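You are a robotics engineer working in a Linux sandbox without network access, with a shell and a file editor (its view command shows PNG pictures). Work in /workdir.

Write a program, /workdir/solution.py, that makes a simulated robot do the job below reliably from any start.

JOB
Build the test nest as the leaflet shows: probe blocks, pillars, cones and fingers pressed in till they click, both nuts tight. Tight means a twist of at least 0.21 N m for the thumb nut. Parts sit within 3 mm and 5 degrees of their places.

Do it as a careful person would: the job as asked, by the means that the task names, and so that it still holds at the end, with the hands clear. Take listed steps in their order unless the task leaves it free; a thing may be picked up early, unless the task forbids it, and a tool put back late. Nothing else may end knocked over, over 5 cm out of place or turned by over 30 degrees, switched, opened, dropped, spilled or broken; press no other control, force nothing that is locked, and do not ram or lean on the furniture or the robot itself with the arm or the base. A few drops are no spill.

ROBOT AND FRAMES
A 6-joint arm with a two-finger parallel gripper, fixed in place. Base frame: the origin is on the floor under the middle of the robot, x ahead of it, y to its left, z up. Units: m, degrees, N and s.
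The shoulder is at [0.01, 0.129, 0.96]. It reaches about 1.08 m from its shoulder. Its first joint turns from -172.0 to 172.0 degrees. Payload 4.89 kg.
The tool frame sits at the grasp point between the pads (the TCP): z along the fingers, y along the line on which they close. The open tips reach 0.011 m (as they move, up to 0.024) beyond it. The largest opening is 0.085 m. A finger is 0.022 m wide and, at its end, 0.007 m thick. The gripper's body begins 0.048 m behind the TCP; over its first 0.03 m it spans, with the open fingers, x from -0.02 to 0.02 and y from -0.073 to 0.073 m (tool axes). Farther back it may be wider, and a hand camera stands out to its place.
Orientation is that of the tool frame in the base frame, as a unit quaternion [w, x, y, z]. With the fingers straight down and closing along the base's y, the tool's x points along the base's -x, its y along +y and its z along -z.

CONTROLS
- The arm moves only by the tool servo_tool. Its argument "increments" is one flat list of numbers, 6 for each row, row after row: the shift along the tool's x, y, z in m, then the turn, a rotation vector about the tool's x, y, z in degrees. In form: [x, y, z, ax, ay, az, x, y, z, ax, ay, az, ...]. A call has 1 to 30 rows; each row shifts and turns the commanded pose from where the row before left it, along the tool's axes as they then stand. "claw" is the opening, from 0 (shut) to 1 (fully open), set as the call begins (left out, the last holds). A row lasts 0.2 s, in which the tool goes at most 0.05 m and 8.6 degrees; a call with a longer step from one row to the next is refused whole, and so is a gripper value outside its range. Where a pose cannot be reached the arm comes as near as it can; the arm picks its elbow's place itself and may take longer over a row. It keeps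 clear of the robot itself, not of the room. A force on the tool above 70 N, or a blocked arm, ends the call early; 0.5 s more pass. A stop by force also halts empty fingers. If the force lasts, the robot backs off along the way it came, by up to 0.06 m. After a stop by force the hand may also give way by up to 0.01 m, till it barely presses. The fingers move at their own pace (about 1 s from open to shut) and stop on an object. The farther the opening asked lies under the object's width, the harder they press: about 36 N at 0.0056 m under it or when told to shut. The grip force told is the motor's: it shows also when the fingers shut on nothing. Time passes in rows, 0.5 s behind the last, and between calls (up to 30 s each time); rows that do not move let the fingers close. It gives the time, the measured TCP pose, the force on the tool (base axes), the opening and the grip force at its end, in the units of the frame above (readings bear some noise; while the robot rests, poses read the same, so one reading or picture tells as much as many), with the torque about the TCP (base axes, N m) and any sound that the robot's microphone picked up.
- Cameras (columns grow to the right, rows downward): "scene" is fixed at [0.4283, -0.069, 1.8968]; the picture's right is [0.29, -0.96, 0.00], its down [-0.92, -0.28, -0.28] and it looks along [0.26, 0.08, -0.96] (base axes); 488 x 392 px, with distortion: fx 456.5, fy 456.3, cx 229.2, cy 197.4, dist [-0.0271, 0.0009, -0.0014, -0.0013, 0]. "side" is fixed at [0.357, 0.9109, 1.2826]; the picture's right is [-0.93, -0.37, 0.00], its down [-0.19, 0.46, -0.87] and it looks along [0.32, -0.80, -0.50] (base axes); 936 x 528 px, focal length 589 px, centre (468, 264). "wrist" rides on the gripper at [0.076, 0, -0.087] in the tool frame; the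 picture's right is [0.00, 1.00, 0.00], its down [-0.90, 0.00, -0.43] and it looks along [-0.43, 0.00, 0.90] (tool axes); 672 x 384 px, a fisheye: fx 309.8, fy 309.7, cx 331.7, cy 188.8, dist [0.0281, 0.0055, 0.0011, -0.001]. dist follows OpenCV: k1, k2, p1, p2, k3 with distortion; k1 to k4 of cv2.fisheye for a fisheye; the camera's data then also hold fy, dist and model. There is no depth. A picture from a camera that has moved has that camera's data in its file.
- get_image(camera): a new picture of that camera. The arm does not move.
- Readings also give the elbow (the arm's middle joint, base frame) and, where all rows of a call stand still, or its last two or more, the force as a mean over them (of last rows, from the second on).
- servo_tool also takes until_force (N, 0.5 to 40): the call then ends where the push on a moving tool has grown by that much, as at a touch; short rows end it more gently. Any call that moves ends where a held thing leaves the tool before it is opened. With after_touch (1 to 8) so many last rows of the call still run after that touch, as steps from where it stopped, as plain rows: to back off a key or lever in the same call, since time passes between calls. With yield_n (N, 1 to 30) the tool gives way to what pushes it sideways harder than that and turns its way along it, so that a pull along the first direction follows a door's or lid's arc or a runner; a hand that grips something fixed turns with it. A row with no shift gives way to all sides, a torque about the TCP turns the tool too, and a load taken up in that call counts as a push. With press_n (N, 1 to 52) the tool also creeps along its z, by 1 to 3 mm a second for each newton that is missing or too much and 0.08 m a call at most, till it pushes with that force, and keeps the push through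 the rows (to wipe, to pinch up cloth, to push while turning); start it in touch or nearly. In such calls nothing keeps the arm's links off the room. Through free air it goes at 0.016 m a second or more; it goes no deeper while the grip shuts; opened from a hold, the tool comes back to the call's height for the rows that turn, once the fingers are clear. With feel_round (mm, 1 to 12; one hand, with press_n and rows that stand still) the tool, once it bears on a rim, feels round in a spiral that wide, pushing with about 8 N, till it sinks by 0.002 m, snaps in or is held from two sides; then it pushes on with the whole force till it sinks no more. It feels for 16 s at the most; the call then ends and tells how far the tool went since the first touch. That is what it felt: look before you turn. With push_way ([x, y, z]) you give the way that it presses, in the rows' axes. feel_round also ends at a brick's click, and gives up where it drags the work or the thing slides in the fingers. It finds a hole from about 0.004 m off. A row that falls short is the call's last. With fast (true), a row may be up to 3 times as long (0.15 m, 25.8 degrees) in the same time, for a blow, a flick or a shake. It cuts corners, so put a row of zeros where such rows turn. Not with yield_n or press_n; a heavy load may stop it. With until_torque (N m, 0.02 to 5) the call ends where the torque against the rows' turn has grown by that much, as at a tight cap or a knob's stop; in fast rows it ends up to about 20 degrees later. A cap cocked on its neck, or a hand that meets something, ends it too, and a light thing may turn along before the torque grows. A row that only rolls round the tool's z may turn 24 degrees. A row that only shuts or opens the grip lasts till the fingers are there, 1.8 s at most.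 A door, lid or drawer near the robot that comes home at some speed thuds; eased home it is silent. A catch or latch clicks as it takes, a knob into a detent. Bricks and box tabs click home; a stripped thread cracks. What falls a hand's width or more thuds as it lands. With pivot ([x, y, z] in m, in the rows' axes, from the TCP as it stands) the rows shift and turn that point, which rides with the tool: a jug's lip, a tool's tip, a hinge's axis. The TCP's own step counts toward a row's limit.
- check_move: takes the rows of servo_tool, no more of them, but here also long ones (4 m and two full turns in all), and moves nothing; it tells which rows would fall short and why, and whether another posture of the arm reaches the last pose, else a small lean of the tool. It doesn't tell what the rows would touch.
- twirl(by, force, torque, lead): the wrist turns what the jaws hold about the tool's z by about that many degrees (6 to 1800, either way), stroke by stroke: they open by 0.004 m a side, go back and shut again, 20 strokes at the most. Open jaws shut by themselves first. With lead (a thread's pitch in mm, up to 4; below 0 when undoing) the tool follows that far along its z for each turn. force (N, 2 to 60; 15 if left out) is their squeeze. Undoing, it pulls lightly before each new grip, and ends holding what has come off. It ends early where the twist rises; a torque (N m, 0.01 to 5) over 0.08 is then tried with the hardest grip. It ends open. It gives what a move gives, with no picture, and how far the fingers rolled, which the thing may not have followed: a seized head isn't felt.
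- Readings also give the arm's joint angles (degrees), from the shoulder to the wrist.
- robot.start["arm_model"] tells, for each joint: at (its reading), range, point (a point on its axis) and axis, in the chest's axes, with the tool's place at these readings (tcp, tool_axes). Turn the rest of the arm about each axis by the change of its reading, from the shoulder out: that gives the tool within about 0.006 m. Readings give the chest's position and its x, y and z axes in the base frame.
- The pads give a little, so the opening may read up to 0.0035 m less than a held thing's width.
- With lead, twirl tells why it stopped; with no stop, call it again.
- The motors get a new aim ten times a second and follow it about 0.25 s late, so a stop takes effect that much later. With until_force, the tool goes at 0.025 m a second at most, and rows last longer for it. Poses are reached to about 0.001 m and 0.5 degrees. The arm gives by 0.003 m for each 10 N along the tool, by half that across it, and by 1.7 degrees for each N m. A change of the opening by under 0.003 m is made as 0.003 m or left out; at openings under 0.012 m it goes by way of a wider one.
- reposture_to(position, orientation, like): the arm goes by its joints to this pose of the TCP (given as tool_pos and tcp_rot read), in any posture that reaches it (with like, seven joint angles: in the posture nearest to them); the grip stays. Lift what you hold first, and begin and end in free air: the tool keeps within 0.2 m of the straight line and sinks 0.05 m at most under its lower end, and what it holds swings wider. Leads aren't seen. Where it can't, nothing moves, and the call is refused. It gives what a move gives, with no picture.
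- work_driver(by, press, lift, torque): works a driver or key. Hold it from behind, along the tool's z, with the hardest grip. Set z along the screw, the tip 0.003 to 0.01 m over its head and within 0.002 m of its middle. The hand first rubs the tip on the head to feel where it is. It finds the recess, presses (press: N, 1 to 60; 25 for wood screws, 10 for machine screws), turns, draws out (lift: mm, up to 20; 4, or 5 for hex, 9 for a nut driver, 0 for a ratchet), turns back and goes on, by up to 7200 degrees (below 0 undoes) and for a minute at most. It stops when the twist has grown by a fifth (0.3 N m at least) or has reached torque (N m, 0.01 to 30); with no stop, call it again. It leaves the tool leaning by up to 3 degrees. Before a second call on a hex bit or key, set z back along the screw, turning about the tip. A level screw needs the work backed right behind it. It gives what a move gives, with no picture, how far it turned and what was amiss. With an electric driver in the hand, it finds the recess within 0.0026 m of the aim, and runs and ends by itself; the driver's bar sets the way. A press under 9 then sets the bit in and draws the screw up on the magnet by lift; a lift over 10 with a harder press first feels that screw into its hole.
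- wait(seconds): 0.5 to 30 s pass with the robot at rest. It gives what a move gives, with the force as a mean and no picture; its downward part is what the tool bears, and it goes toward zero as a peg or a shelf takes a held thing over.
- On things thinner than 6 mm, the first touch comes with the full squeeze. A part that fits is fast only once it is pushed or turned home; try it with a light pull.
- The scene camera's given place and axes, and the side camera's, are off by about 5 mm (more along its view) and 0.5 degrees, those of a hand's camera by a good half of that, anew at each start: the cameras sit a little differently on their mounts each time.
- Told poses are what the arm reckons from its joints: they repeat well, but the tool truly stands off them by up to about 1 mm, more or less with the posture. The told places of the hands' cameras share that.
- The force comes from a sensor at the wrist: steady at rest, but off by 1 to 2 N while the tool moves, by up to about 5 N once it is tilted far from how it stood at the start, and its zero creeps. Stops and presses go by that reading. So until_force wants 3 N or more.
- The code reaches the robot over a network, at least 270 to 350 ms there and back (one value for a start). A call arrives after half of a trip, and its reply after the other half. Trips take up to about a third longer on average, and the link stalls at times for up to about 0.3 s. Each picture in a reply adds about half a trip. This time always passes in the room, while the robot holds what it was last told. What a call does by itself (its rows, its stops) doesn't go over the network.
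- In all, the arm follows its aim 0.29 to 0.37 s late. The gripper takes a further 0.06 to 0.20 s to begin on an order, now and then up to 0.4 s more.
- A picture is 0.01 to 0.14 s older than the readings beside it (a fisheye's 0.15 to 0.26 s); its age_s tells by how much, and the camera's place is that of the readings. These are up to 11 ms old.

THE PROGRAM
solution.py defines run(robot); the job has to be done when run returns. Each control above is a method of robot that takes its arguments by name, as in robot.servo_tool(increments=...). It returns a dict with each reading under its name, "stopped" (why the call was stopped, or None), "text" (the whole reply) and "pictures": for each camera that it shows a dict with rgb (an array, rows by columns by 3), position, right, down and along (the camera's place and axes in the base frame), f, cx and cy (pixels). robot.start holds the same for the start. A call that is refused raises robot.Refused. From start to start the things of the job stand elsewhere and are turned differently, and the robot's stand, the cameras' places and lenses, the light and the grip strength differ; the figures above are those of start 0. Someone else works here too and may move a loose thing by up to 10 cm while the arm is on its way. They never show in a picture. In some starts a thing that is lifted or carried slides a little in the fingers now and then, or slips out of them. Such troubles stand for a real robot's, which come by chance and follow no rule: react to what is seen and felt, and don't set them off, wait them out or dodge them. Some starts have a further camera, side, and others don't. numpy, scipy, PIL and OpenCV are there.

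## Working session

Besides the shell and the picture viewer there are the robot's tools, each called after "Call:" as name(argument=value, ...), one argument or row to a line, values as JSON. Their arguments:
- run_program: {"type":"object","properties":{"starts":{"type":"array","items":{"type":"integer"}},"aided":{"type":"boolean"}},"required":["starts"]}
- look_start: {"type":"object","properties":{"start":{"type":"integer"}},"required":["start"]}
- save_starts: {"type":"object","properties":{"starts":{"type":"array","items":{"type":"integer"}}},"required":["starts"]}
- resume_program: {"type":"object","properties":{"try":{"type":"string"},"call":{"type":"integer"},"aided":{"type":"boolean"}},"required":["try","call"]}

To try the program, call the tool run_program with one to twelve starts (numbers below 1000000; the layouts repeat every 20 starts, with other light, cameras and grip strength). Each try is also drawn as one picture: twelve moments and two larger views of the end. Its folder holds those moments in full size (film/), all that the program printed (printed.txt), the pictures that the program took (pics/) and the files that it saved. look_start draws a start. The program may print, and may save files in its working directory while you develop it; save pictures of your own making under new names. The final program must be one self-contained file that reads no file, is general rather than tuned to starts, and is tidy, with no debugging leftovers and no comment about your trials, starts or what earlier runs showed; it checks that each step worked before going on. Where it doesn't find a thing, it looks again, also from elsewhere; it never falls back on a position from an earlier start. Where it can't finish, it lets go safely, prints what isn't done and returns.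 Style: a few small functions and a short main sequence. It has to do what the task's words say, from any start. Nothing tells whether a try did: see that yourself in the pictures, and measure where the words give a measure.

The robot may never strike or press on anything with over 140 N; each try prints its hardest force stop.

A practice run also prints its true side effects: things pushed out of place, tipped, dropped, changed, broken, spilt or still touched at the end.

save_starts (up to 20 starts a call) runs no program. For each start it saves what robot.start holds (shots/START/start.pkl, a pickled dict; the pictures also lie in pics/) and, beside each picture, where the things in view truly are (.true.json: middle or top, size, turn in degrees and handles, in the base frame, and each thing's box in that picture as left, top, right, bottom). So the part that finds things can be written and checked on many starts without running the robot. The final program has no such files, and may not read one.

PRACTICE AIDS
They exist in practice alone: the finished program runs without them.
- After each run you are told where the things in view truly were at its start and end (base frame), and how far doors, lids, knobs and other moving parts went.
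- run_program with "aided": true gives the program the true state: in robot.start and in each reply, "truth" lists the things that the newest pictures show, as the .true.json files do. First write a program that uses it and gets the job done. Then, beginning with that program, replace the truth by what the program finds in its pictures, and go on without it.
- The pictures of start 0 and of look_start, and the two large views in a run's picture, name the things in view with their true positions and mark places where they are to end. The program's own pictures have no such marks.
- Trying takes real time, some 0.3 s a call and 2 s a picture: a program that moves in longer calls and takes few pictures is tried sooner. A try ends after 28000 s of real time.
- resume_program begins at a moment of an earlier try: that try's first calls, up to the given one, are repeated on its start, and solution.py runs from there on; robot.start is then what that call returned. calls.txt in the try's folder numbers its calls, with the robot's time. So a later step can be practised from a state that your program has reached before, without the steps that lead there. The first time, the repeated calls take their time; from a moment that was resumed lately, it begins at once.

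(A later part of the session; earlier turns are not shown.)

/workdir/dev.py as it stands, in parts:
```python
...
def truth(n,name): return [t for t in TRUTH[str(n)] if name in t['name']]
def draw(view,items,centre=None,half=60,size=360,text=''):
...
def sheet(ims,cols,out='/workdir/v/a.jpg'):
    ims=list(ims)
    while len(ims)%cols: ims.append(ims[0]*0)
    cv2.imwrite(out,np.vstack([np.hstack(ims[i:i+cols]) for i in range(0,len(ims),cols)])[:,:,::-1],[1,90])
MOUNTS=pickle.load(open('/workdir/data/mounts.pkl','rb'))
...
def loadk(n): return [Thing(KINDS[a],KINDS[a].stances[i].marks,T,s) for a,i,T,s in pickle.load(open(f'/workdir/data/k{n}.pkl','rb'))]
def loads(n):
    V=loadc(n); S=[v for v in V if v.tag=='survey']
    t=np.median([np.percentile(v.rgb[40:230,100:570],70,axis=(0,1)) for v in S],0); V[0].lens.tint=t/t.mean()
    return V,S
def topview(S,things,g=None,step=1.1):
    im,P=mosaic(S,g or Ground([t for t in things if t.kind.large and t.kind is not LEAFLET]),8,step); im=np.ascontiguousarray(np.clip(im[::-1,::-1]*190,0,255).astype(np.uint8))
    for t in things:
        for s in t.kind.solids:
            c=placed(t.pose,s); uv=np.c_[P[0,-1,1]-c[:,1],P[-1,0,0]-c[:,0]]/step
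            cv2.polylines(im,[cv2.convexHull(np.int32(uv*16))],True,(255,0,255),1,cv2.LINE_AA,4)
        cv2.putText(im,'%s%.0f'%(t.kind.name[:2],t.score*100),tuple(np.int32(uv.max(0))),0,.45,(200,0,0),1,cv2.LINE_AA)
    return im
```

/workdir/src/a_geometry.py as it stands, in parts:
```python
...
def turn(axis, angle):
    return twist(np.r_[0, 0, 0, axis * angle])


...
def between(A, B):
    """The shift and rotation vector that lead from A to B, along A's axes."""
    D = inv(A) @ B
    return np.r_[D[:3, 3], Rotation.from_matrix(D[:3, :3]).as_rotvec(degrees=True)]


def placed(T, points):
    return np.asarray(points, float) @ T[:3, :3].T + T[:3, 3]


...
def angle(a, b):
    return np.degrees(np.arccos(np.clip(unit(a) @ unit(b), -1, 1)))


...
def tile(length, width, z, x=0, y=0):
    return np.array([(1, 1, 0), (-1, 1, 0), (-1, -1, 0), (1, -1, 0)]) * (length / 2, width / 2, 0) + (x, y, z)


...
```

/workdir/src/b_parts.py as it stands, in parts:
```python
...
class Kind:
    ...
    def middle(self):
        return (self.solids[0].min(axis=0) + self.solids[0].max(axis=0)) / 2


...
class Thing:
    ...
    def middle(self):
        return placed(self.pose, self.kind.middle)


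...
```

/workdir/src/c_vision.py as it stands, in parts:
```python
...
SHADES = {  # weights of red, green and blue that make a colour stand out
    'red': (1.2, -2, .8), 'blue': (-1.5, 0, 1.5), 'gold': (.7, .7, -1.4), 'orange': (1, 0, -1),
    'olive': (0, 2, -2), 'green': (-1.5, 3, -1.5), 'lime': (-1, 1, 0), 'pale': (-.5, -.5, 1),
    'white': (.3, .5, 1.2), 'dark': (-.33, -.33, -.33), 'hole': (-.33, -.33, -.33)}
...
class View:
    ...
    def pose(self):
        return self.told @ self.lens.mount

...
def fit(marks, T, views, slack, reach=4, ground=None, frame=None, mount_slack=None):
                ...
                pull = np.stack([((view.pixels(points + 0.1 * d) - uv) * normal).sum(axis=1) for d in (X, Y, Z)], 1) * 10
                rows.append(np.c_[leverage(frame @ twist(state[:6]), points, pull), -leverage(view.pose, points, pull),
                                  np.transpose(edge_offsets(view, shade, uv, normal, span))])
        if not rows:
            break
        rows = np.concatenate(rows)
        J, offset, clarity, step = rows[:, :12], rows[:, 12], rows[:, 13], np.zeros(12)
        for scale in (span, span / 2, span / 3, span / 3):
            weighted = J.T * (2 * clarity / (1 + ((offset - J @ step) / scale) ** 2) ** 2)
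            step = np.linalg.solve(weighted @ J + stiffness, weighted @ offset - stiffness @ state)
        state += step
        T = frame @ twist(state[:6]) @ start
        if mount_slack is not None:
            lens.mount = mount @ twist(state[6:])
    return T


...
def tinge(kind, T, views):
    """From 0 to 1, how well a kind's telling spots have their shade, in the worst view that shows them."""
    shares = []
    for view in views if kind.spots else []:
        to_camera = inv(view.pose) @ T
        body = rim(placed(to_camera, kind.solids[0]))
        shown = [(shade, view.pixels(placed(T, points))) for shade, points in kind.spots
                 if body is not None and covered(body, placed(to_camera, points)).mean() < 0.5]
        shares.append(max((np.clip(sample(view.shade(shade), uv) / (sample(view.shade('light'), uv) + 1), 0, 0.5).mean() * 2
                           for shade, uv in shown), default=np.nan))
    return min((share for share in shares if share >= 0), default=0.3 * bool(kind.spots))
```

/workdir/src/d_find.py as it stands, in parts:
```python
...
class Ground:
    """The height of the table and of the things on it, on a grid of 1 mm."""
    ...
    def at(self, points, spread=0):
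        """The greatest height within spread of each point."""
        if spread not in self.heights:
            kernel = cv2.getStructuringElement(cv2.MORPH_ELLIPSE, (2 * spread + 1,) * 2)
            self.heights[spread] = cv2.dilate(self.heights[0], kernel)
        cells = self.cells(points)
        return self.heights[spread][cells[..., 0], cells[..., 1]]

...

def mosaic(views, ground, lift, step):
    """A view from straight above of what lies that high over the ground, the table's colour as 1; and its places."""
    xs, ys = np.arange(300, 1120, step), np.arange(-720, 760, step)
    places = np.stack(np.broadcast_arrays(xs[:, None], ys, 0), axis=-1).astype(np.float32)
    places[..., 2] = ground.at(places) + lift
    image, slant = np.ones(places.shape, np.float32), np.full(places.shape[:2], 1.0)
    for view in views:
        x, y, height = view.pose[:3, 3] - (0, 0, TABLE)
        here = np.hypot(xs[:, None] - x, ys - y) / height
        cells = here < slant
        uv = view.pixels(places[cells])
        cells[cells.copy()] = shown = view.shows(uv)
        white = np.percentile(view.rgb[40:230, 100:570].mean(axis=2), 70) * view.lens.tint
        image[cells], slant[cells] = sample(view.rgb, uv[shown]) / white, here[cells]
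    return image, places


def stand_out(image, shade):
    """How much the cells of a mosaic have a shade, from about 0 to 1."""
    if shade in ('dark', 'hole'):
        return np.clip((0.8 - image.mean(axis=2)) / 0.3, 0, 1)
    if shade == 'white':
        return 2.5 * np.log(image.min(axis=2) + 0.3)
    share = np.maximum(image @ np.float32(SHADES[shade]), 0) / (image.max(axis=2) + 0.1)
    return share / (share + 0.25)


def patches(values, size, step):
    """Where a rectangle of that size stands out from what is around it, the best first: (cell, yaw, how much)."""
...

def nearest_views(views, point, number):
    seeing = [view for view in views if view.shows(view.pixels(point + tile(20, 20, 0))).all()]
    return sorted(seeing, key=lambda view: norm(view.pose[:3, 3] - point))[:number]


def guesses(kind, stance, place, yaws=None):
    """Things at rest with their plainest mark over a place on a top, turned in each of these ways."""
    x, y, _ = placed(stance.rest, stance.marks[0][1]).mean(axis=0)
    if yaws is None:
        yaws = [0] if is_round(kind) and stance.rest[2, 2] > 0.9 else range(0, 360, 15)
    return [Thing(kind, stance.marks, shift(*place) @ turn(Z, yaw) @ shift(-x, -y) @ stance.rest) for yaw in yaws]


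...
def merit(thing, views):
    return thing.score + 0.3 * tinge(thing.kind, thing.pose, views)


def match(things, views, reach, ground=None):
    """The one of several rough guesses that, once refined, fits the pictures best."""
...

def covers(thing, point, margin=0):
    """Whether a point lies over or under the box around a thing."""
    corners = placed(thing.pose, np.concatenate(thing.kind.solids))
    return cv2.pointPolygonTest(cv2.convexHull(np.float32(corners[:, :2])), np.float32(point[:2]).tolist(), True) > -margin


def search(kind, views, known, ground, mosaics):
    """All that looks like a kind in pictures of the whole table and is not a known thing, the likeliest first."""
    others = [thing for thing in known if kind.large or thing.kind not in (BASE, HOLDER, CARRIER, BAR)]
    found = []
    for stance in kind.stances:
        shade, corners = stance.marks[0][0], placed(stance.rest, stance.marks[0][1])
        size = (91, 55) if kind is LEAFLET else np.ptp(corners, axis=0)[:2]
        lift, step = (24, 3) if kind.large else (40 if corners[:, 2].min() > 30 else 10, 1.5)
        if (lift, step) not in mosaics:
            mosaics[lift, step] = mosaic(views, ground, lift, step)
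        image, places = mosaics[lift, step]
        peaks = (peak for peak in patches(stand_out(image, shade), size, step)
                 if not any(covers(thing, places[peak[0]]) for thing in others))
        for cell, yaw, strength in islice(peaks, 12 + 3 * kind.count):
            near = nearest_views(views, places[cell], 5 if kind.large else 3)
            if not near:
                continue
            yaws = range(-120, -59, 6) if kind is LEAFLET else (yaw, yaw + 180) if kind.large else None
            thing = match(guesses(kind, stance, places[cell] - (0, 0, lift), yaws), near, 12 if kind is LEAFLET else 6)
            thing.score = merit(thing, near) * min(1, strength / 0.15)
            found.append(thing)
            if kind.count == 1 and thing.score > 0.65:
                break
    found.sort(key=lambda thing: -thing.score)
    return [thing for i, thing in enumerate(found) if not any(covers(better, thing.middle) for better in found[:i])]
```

View /workdir/v/a.jpg

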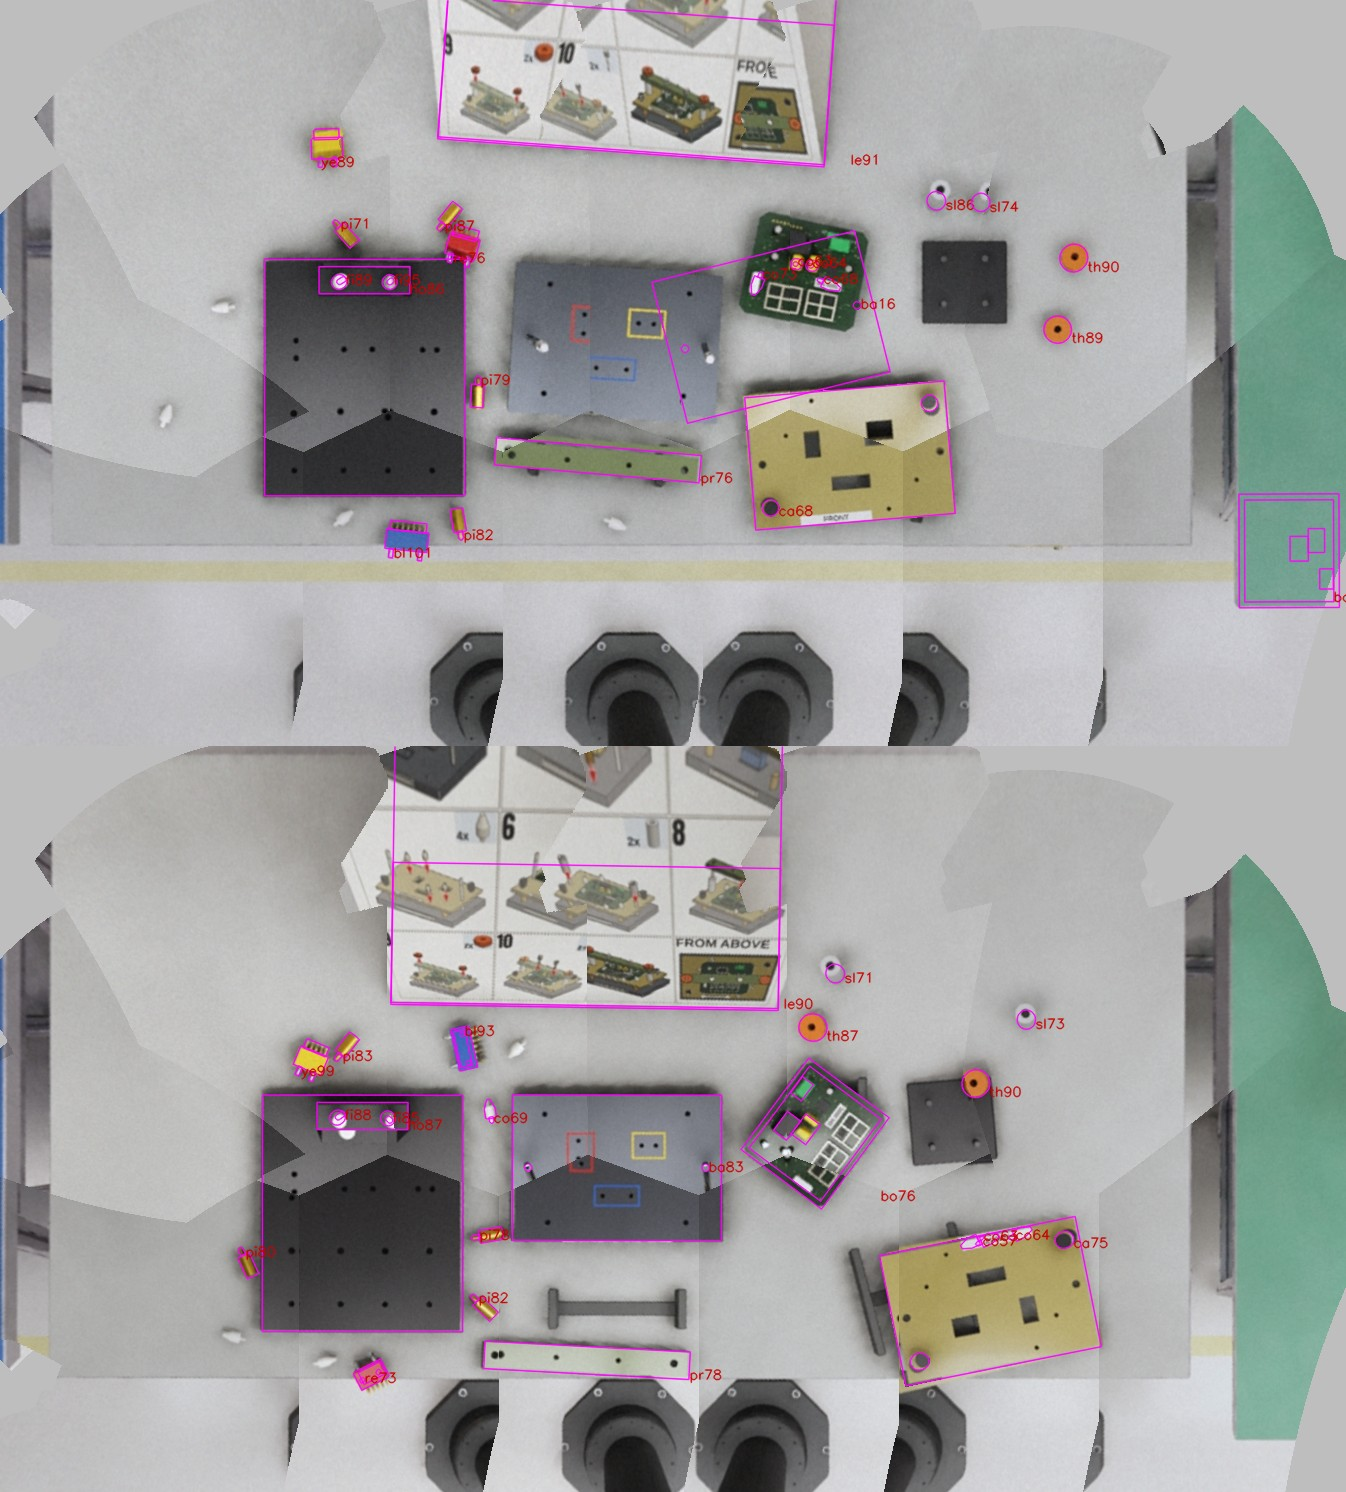

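```bash
cd /workdir && cat > sub.py <<'EOF'
def sub(f,a,b):
    f='/workdir/src/'+f if not f.startswith('/') else f
    s=open(f).read(); assert s.count(a)>=1,a; open(f,'w').write(s.replace(a,b))
def cut(f,a,b,new):
    f='/workdir/src/'+f if not f.startswith('/') else f
    s=open(f).read(); i=s.index(a); j=s.index(b,i) if b else len(s); open(f,'w').write(s[:i]+new+s[j:])
EOF
python - <<'EOF'
from sub import *
f='d_find.py'
cut(f,'def stand_out','def nearest_views','''def patches(image, shade, size, step):
    """Where a mosaic shows a rectangle of that shade and size, the clearest first: (cell, yaw)."""
    values = cv2.GaussianBlur(image @ np.float32(SHADES[shade]), (0, 0), 1)
    light = cv2.GaussianBlur(image.max(axis=2), (0, 0), 2) + 0.1
    dx, dy = np.gradient(values) / light
    dx, dy = np.array([dx, dy]) / (np.hypot(dx, dy) + 0.04)
    reach = int(norm(size) / 2 / step) + 2
    x, y = np.mgrid[-reach:reach + 1, -reach:reach + 1] * step
    best, best_yaw = np.zeros(values.shape), np.zeros(values.shape)
    for yaw in np.arange(0, 180, np.clip(500 / max(size), 3, 30)):
        response = 0
        for quarter, (length, width) in ((0, size), (90, size[::-1])):
            c, s = turn(Z, yaw + quarter)[:2, 0].astype(np.float32)
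            u, v = x * c + y * s, y * c - x * s
            sides = np.maximum(1 - abs(abs(u) - length / 2) / step, 0) * (abs(v) < 0.4 * width)
            response += cv2.filter2D(dx * c + dy * s, -1, np.float32(-np.sign(u) * sides / sides.sum())) / 2
        best_yaw[response > best] = yaw
        best = np.maximum(best, response)
    peaks = np.argwhere((best == ndimage.maximum_filter(best, int(min(max(size) * 0.7, 30) / step))) & (best > 0.15))
    return [(cell, best_yaw[cell]) for cell in sorted(map(tuple, peaks), key=lambda cell: -best[cell])]


''')
sub(f,"patches(stand_out(image, shade), size, step)","patches(image, shade, size, step)")
sub(f,"for cell, yaw, strength in","for cell, yaw in")
sub(f,"thing.score = merit(thing, near) * min(1, strength / 0.15)","thing.score = merit(thing, near) * (sunk(thing, ground) < 4 or kind.large)")
sub(f,"def covers(",'''def sunk(thing, ground):
    """How far a thing's body reaches under the top that its middle is over."""
    return ground.at(thing.middle) - placed(thing.pose, thing.kind.solids[0])[:, 2].min()


def covers(''')
sub(f,"12 + 3 * kind.count","8 + 3 * kind.count")
sub(f,"            if kind.count == 1 and thing.score > 0.65:","            if sum(thing.score > 0.7 for thing in found) >= kind.count:")
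EOF
export OMP_NUM_THREADS=1 OPENBLAS_NUM_THREADS=1; python t5.py 0 1 2 3 4 5 6 7 8 9 > o1.txt & python t5.py 10 11 12 13 14 15 16 17 18 19 > o2.txt; wait; cat o1.txt o2.txt
```

```text
0: red  87t-86/0 | blue 89t-75/0 | thum 88 84/47 | yell 92/0 | pill 84 81 81 79/0 | slee 76 57/42 | fing 94 87/0 | cone 75t-9 72 61! 60t-8/42 | 21s
1: red  57!/51 | blue 60!/45 | thum 91 91/0 | yell 84t-82/58 | pill 82 81 77t9 41!/40 | slee 90 77/34 | fing 93 91/0 | cone 81 53t-11 48t-90 46!/45 | 28s
2: red  110/0 | blue 86t-88/0 | thum 86 85/0 | yell 95/0 | pill 85t-10 80 64! 64!/63 | slee 78 65/45 | fing 92 90/0 | cone 80 72 69! 57/51 | 23s
3: red  76t-8/0 | blue 101/0 | thum 90 89/52 | yell 89/0 | pill 87 82 79 71/0 | slee 86 74/31 | fing 95 89/0 | cone 74! 71 64 63/52 | 20s
4: red  91t-16/0 | blue 99/0 | thum 90 89/46 | yell 55!/54 | pill 80 80 77 71/0 | slee 68 68/41 | fing 91 88/0 | cone 68 54! 53! 53/51 | 23s
5: red  82/0 | blue 95t-89/0 | thum 92 91/0 | yell 102/0 | pill 89 84 84 81/0 | slee 81 66/28 | fing 96 94/0 | cone 85 85 71 68!/56 | 20s
6: red  87/0 | blue 55!/52 | thum 90 90/0 | yell 98/0 | pill 83 83 81 80/0 | slee 90 80/17 | fing 93 89/0 | cone 79 67 56! 54!/51 | 22s
7: red  116/0 | blue 83t-89/0 | thum 89 87/44 | yell 99/0 | pill 86t-9 82 77 75/0 | slee 70 54!/46 | fing 91 90/0 | cone 81 79! 77 56!/54 | 22s
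8: red  64/45 | blue 92t-82/0 | thum 83 59/45 | yell 88t-8/0 | pill 80 72! 65 40!/38 | slee 87 82/36 | fing 89 89/0 | cone 76 72! 69 59/46 | 29s
9: red  77!/0 | blue 82t-13/0 | thum 93 89/0 | yell 93/0 | pill 84 83 82 81/0 | slee 72 59/45 | fing 92 85/0 | cone 72! 59t-83 56! 54/50 | 24s
10: red  64t-11/53 | blue 81t21/0 | thum 90 88/48 | yell 95/0 | pill 85 79 76 70/29 | slee 88 73/0 | fing 84 83/0 | cone 63 55 49! 47!/37 | 23s
11: carr 59/18 | pres 67!/67 | red  87t-77/66 | blue 94t-87/0 | thum 83 77/49 | yell 92t-11/0 | pill 77 76 71 63!/62 | slee 59 42/38 | fing 95 69/39 | cone 73 65 62! 59/55 | 26s
12: red  87/0 | blue 59!/48 | thum 91 85/46 | yell 82t-101/50 | pill 76 75 55t-75 33!/31 | slee 78 73/56 | fing 91 88/0 | cone 68 68! 67t-84 56!/49 | 26s
13: pres 75!/49 | red  91/0 | blue 87/0 | thum 85 81/51 | yell 104t92/0 | pill 76 76 75 64!/63 | slee 85 68/44 | fing 90 88/0 | cone 73! 64 54! 51t13/50 | 25s
14: red  90t-82/0 | blue 85t-87/0 | thum 91 89/52 | yell 100/0 | pill 86 85 85 83/0 | slee 89 63/43 | fing 94 91/0 | cone 73 64 47! 43t-82/38 | 19s
15: red  54!/48 | blue 93t-85/0 | thum 90 87/0 | yell 99/0 | pill 83 82 80 78/0 | slee 73 71/18 | fing 88 85/0 | cone 70t-11 66! 65 46!/45 | 20s
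16: red  95/0 | blue 63!/52 | thum 91 89/43 | yell 105t-83/0 | pill 84t12 82 81 78/0 | slee 75 74/35 | fing 91 91/0 | cone 79! 76 72 71/44 | 23s
17: red  59!/44 | blue 94t-85/0 | thum 85 81/51 | yell 96/0 | pill 80 74 72 42!/42 | slee 92 53/35 | fing 92 89/0 | cone 73! 69 62 61/44 | 27s
18: leaf 56/34 | pres 18!/18 | red  52!/46 | blue 88/75 | thum 91 90/0 | yell 81t-76/59 | pill 84 81 34! 32!/32 | slee 90 76/14 | fing 36 35/32 | cone 81! 80 51! 39!/35 | 31s
19: leaf 24/22 | red  67!/66 | blue 91t-87/0 | thum 87 85/51 | yell 94/0 | pill 82 79 74 63!/62 | slee 86 44!/41 | fing 90 88/0 | cone 60 58! 53! 39!/38 | 28s
```

```bash
cd /workdir && cat > t6.py <<'EOF'
exec(open('dev.py').read())
NM={RED:'red',BLUE:'blue',YELLOW:'yellow',PILLAR:'pillar',CONE:'cone'}
ims=[]
for n in map(int,sys.argv[1:]):
    V,S=loads(n); known=[t for t in loadk(n) if t.kind.large]; g=Ground([t for t in known if t.kind is not LEAFLET])
    im,P=mosaic(S,g,10,1.5)
    for k in NM:
        st=k.stances[0]; size=np.ptp(placed(st.rest,st.marks[0][1]),axis=0)[:2]
        pk=[p for p in patches(im,st.marks[0][0],size,1.5) if not any(covers(t,P[p[0]]) for t in known if t.kind in(LEAFLET,BOARD))]
        for t in truth(n,NM[k]):
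            c=1000*np.array(t['centre']); r=[i for i,p in enumerate(pk) if norm(P[p[0]][:2]-c[:2])<12]
            near=nearest_views(S,c,3)
            if not r: print(n,k.name,'no peak'); continue
            th=match(guesses(k,st,P[pk[r[0]][0]]-(0,0,10)),near,6)
            bad=r[0]>k.count+4 or sunk(th,g)>3 or th.score<.5
            if bad or k.spots: print(n,k.name,'rank',r[0],'score %.2f tinge %.2f sunk %.1f tilt %.0f/%d'%(th.score,tinge(k,th.pose,near),sunk(th,g),angle(th.pose[:3,2],Z),t['tilt']),len(near))
            if bad or k is BLUE: ims+=[draw(v,[(th.marks,th.pose)],c,30,200,'%d'%n) for v in (near*3)[:3]]
sheet(ims[:36],6)
EOF
python t6.py 1 6 12 17
```

```text
1 red block rank 0 score 0.86 tinge 0.90 sunk 4.7 tilt 88/90 2
1 blue block rank 0 score 0.76 tinge 0.79 sunk 8.8 tilt 92/90 2
1 yellow block rank 0 score 0.79 tinge 0.77 sunk 2.2 tilt 96/90 2
1 pillar rank 1 score 0.81 tinge 0.00 sunk 3.3 tilt 92/90 3
1 pillar rank 3 score 0.82 tinge 0.00 sunk 3.4 tilt 96/90 3
1 pillar rank 2 score 0.83 tinge 0.00 sunk 4.0 tilt 98/90 2
1 cone rank 28 score 0.55 tinge 0.00 sunk 0.0 tilt 90/90 1
6 red block rank 0 score 0.78 tinge 0.29 sunk 3.5 tilt 87/90 3
6 blue block rank 0 score 0.89 tinge 0.70 sunk 4.2 tilt 90/90 2
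6 yellow block rank 0 score 0.89 tinge 0.32 sunk 3.3 tilt 92/90 3
12 red block rank 0 score 0.79 tinge 0.28 sunk 1.2 tilt 92/90 3
12 blue block rank 0 score 0.69 tinge 0.00 sunk 5.5 tilt 92/90 3
12 yellow block rank 0 score 0.72 tinge 0.69 sunk 4.3 tilt 92/106 2
12 pillar rank 1 score 0.78 tinge 0.00 sunk 5.4 tilt 98/90 3
12 pillar rank 2 score 0.75 tinge 0.00 sunk 4.3 tilt 99/90 3
12 cone rank 5 score 0.73 tinge 0.00 sunk 4.5 tilt 79/90 3
12 cone rank 37 score 0.55 tinge 0.00 sunk -2.7 tilt 104/90 3
17 red block rank 0 score 0.75 tinge 0.70 sunk 5.4 tilt 110/90 3
17 blue block rank 0 score 0.82 tinge 0.36 sunk 2.7 tilt 88/90 3
17 yellow block rank 0 score 0.86 tinge 0.35 sunk 3.6 tilt 95/90 3
17 pillar rank 2 score 0.46 tinge 0.00 sunk 5.1 tilt 99/90 3
17 cone rank 13 score 0.61 tinge 0.00 sunk -0.9 tilt 93/90 3
17 cone rank 12 score 0.69 tinge 0.00 sunk -1.2 tilt 91/90 3
```

View /workdir/v/a.jpg

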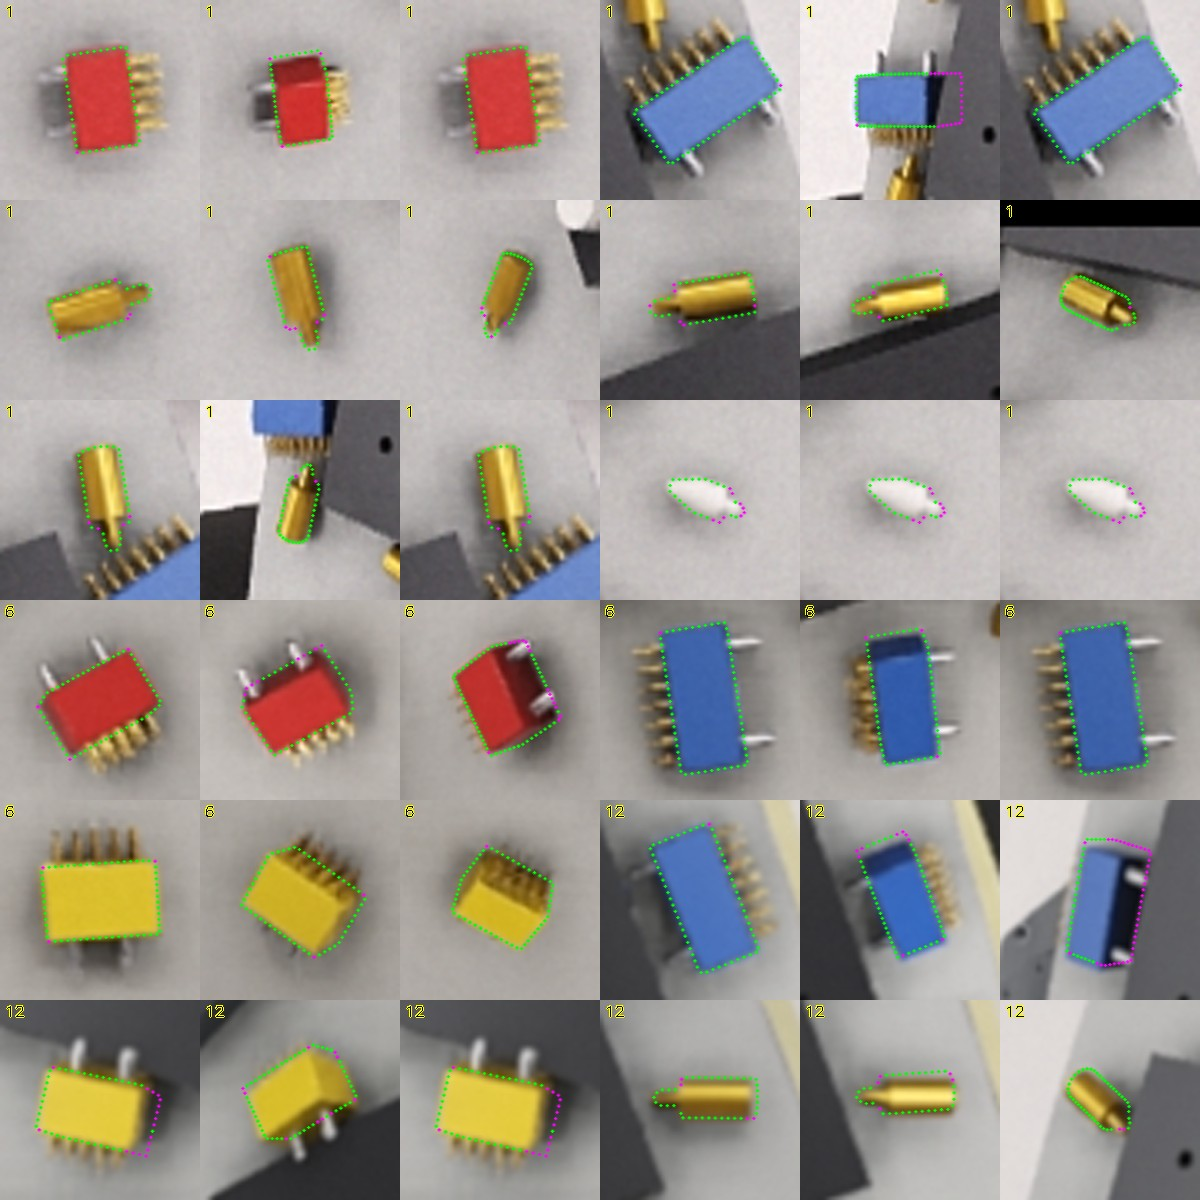

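```bash
cd /workdir && cat > t6.py <<'EOF'
exec(open('dev.py').read())
NM={RED:'red',BLUE:'blue',YELLOW:'yellow',PILLAR:'pillar',CONE:'cone',SLEEVE:'sleeve'}
for n in range(0,20,2):
    K=loadk(n); print(n,between(np.eye(4),MOUNTS[n]),end=' ')
    for t in K:
        if t.score<.7: continue
        if t.kind in(PILLAR,CONE,SLEEVE,NUT,BOARD,CARRIER,RED,BLUE): print(t.kind.name[:2],'%.1f'%(t.middle[2]-740-{PILLAR:7,CONE:6,SLEEVE:20,NUT:6,BOARD:16.8,CARRIER:20,RED:10,BLUE:9}[t.kind]),end=' ')
    print()
EOF
python t6.py
```

```text
0 [-1.77 -0.2   0.7  -0.48  0.26  0.07] ca -7.3 bo -0.9 re -0.5 bl 1.1 th 0.6 th 0.9 pi -1.5 pi -2.4 pi -0.7 pi -1.6 sl -1.6 co 0.6 co -0.3 
2 [ 0.14  1.14  3.51  0.14  0.02 -0.02] bo -1.5 re -2.3 bl -1.1 th 1.7 th 0.2 pi 1.7 pi -2.1 sl -1.2 co 0.2 co -0.5 
4 [ 1.61  0.61 -0.61  0.01  0.23  0.04] bo 0.8 re 0.7 bl 1.1 th 0.9 th 0.9 pi -2.2 pi -1.8 pi -2.0 pi -1.7 
6 [-4.37 -1.1   6.09 -0.08  0.28  0.09] ca -0.3 bo 0.9 re -2.9 th 0.8 th 0.8 pi -0.3 pi -1.0 pi -1.7 pi -2.1 sl -1.3 sl -2.0 co -1.4 
8 [ 0.48 -4.79 -0.84 -0.15  0.13  0.05] bo -0.0 bl 1.7 th 1.2 pi -2.3 pi 7.9 sl -0.6 sl -1.0 co -0.1 co 0.6 
10 [-2.12  1.46  1.47 -0.   -0.07  0.03] ca -0.9 bo -0.4 bl 5.2 th 0.3 th 1.0 pi -0.7 pi -0.6 pi -3.5 sl -0.7 sl -0.5 
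12 [ 0.56 -3.61 -4.3  -0.21  0.04  0.03] bo -0.6 re -0.7 th 9.2 th 3.0 pi 0.9 pi -0.4 sl -0.7 sl -0.1 
14 [ 0.26  0.13 -1.59  0.04  0.08 -0.01] ca -1.4 bo -2.0 re -1.1 bl -1.3 th 2.0 th -0.3 pi -0.9 pi -0.5 pi -1.0 pi -1.6 sl -1.1 co -0.8 
16 [ 2.37 -0.43  0.59 -0.13  0.08 -0.02] ca -1.2 bo -0.4 re -1.7 th 11.0 th 0.8 pi -0.5 pi -0.3 pi -1.6 pi -1.6 sl -1.1 sl -1.0 co -0.6 co 0.2 co -0.1 co -0.4 
18 [-1.53 -2.58  4.6   0.16 -0.15 -0.09] ca -0.9 bo 0.1 bl 16.2 th 1.1 th 12.1 pi 0.7 pi -2.7 sl -1.1 sl -0.8 co -1.7 co -0.7 
```

```bash
cd /workdir && python - <<'EOF'
from sub import *
f='d_find.py'
cut(f,'def patches','def nearest_views','''def patches(image, shade, shapes, step):
    """Where a mosaic shows the outline of these shapes in that shade, the clearest first: (cell, yaw)."""
    values = cv2.GaussianBlur(image @ np.float32(SHADES[shade]), (0, 0), 1)
    slopes = np.gradient(values) / (cv2.GaussianBlur(image.max(axis=2), (0, 0), 2) + 0.1)
    slopes /= np.hypot(*slopes) + (0.04 if shade in ('white', 'dark') else 0.1)
    radius = norm(np.concatenate(shapes)[:, :2], axis=1).max()
    reach = int(radius / step) + 3
    best, best_yaw = np.zeros(values.shape), np.zeros(values.shape)
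    for yaw in np.arange(0, 360 if len(shapes) > 1 else 180, np.clip(350 / radius, 3, 30)):
        footprint = np.zeros((8 * (2 * reach + 1),) * 2, np.float32)
        for shape in shapes:
            corners = 8 * (placed(turn(Z, yaw), shape)[:, 1::-1] / step + reach + 0.5)
            cv2.fillConvexPoly(footprint, cv2.convexHull(np.int32(corners)), 1)
        edges = np.gradient(cv2.resize(footprint, None, fx=1 / 8, fy=1 / 8, interpolation=cv2.INTER_AREA))
        response = sum(cv2.filter2D(slope, -1, edge) for slope, edge in zip(slopes, edges)) / np.hypot(*edges).sum()
        best_yaw[response > best] = yaw
        best = np.maximum(best, response)
    peaks = np.argwhere((best == ndimage.maximum_filter(best, int(min(1.4 * radius, 30) / step))) & (best > 0.15))
    return [(cell, best_yaw[cell]) for cell in sorted(map(tuple, peaks), key=lambda cell: -best[cell])]


''')
sub(f,'def mosaic(views, ground, lift, step):','def mosaic(views, ground, lift, step, lean):')
sub(f,'''"""A view from straight above of what lies that high over the ground, the table's colour as 1; and its places."""''',
'''"""A map of what lies that high over the ground, the table's colour as 1, and its cells' places.

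    Each cell comes from the view that sees it most nearly from above, or with lean from the robot's side.
    """''')
sub(f,"np.hypot(xs[:, None] - x, ys - y) / height","np.hypot(xs[:, None] - x - lean * height, ys - y) / height")
cut(f,"def sunk","def covers",'''def is_afloat(thing, ground):
    """Whether a thing stands out of the top under it, as no print on that top does."""
    return thing.middle[2] - ground.at(thing.middle) > np.ptp(thing.kind.solids[0], axis=0).min() / 2 - 4


''')
cut(f,"        shade, corners = stance.marks[0][0]","        for cell, yaw in",'''        shade, first = stance.marks[0][0], placed(stance.rest, stance.marks[0][1])
        shapes = [placed(stance.rest, shape) - first.mean(axis=0) for s, shape in stance.marks if s == shade]
        setting = (24, 3, 0) if kind.large else (min(first[:, 2].mean() // 4 * 4 + 2, 40), 1.5, 0)
        if kind is LEAFLET:
            shapes, setting = [tile(91, 62, 0)], (40, 3, 0.6)
        if setting not in mosaics:
            mosaics[setting] = mosaic(views, ground, *setting)
        image, places = mosaics[setting]
        peaks = (peak for peak in patches(image, shade, shapes[:1] if kind.large else shapes, setting[1])
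                 if not any(covers(thing, places[peak[0]]) for thing in others))
''')
sub(f,"places[cell] - (0, 0, lift)","places[cell] - (0, 0, setting[0])")
sub(f,"(sunk(thing, ground) < 4 or kind.large)","(kind.large or is_afloat(thing, ground))")
f='c_vision.py'
sub(f,"J.T * (2 * clarity /","J.T * (0.6 * clarity /")
sub(f,"    return min((share for share in shares if share >= 0), default=0.3 * bool(kind.spots))","    return np.nanmean(shares) if np.isfinite(shares).any() else 0.2 * bool(kind.spots)")
sub('/workdir/dev.py',"]),8,step)","]),8,step,0)")
EOF
export OMP_NUM_THREADS=1 OPENBLAS_NUM_THREADS=1; python t5.py 0 1 2 3 4 5 6 7 8 9 > o1.txt & python t5.py 10 11 12 13 14 15 16 17 18 19 > o2.txt; wait; cat o1.txt o2.txt
```

```text
0: red  97/0 | blue 89/0 | thum 88 85/0 | yell 102/0 | pill 83 82 81 80/0 | slee 75 57/41 | fing 95 87/0 | cone 73 71 63 62!/57 | 22s
1: red  113/0 | blue 102/0 | thum 92 90/0 | yell 109/0 | pill 82t9 81 81 76/0 | slee 90 77/21 | fing 93 87/0 | cone 82 74! 58! 54/54 | 20s
2: red  110/0 | blue 96/0 | thum 85 84/0 | yell 100/0 | pill 83 83t-10 82 69/63 | slee 78 66/49 | fing 91 90/0 | cone 81 72 69! 57/53 | 23s
3: red  78t-16/0 | blue 102/0 | thum 90 89/0 | yell 97/0 | pill 86 82 78 72/0 | slee 86 74/18 | fing 95 89/0 | cone 76! 71 71 63/55 | 19s
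4: red  97t-16/0 | blue 110/0 | thum 89 89/0 | yell 98/0 | pill 80 79 76 71/0 | slee 68 68/51 | fing 90 87/0 | cone 72 68! 61! 55!/54 | 20s
5: red  79/0 | blue 96/0 | thum 92 91/0 | yell 111/0 | pill 88 85 83 81/0 | slee 81 65/35 | fing 96 93/0 | cone 86 85 70 67!/56 | 19s
6: red  99/0 | blue 114/0 | thum 90 90/0 | yell 104/0 | pill 84 83 83 80/0 | slee 90 80/21 | fing 95 89/0 | cone 85 67 64! 54!/47 | 18s
7: red  118/0 | blue 91/0 | thum 89 86/0 | yell 105/0 | pill 86 82 77 75/0 | slee 70 49!/44 | fing 92 91/0 | cone 79 78! 77 66!/63 | 19s
8: red  74/0 | blue 96/0 | thum 82 60/43 | yell 96/0 | pill 85 79 79 60/33 | slee 87 82/31 | fing 90 90/41 | cone 75 73! 71 58/47 | 21s
9: red  102/0 | blue 91t-12/0 | thum 93 89/0 | yell 99/0 | pill 84 83 81 81/0 | slee 72 59/48 | fing 92 86/0 | cone 75 71! 55 54!/46 | 20s
10: red  65t-12/58 | blue 73t100/66 | thum 90 88/0 | yell 100/0 | pill 84 79 76 69/46 | slee 88 72/0 | fing 93 80/40 | cone 65! 62 56 38!/38 | 26s
11: carr 59/18 | pres 64!/42 | red  98/0 | blue 90t-86/0 | thum 84 77/0 | yell 100t-10/0 | pill 77 76 72 69/66 | slee 59 41/36 | fing 95 69/42 | cone 73 67! 65 58/52 | 26s
12: red  100/0 | blue 84/0 | thum 91 86/0 | yell 89t-14/0 | pill 77 76 74 73t10/0 | slee 78 73/32 | fing 91 89/0 | cone 75 69 67! 57!/56 | 19s
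13: base 50/16 | pres 69!/49 | red  94!/0 | blue 94/0 | thum 88 85/0 | yell 112t93/0 | pill 80 77 76 67/61 | slee 85 67/40 | fing 90 88/0 | cone 73! 63 60! 51!/50 | 24s
14: red  101t12/0 | blue 84/0 | thum 91 88/0 | yell 103t84/0 | pill 86 84 83 83/0 | slee 89 63/47 | fing 93 91/0 | cone 74 73 65 59!/47 | 19s
15: red  73/0 | blue 91/0 | thum 90 87/0 | yell 102/0 | pill 82 80 80 80/0 | slee 73 71/18 | fing 88 85/42 | cone 66 65 62! 61!/45 | 17s
16: red  100/0 | blue 106/0 | thum 93 88/0 | yell 105t-84/0 | pill 82 81 79 78/0 | slee 75 74/34 | fing 92 92/0 | cone 79! 75 70 69/59 | 18s
17: red  95t9/0 | blue 101/0 | thum 86 82/0 | yell 106/0 | pill 80 73 73 49!/46 | slee 92 54/35 | fing 92 89/0 | cone 73! 66 62 60/55 | 21s
18: pres 61/43 | red  107/0 | blue 85/65 | thum 91 90/0 | yell 96/0 | pill 84 82 81 80/0 | slee 90 76/38 | fing 93 92/0 | cone 81 80! 74 65/53 | 20s
19: carr 65/14 | pres 66!/47 | red  64t-13/61 | blue 89t-87/0 | thum 87 85/0 | yell 107/0 | pill 82 80 78 76/25 | slee 86 74/41 | fing 91 88/0 | cone 61 60! 56! 52!/51 | 20s
```

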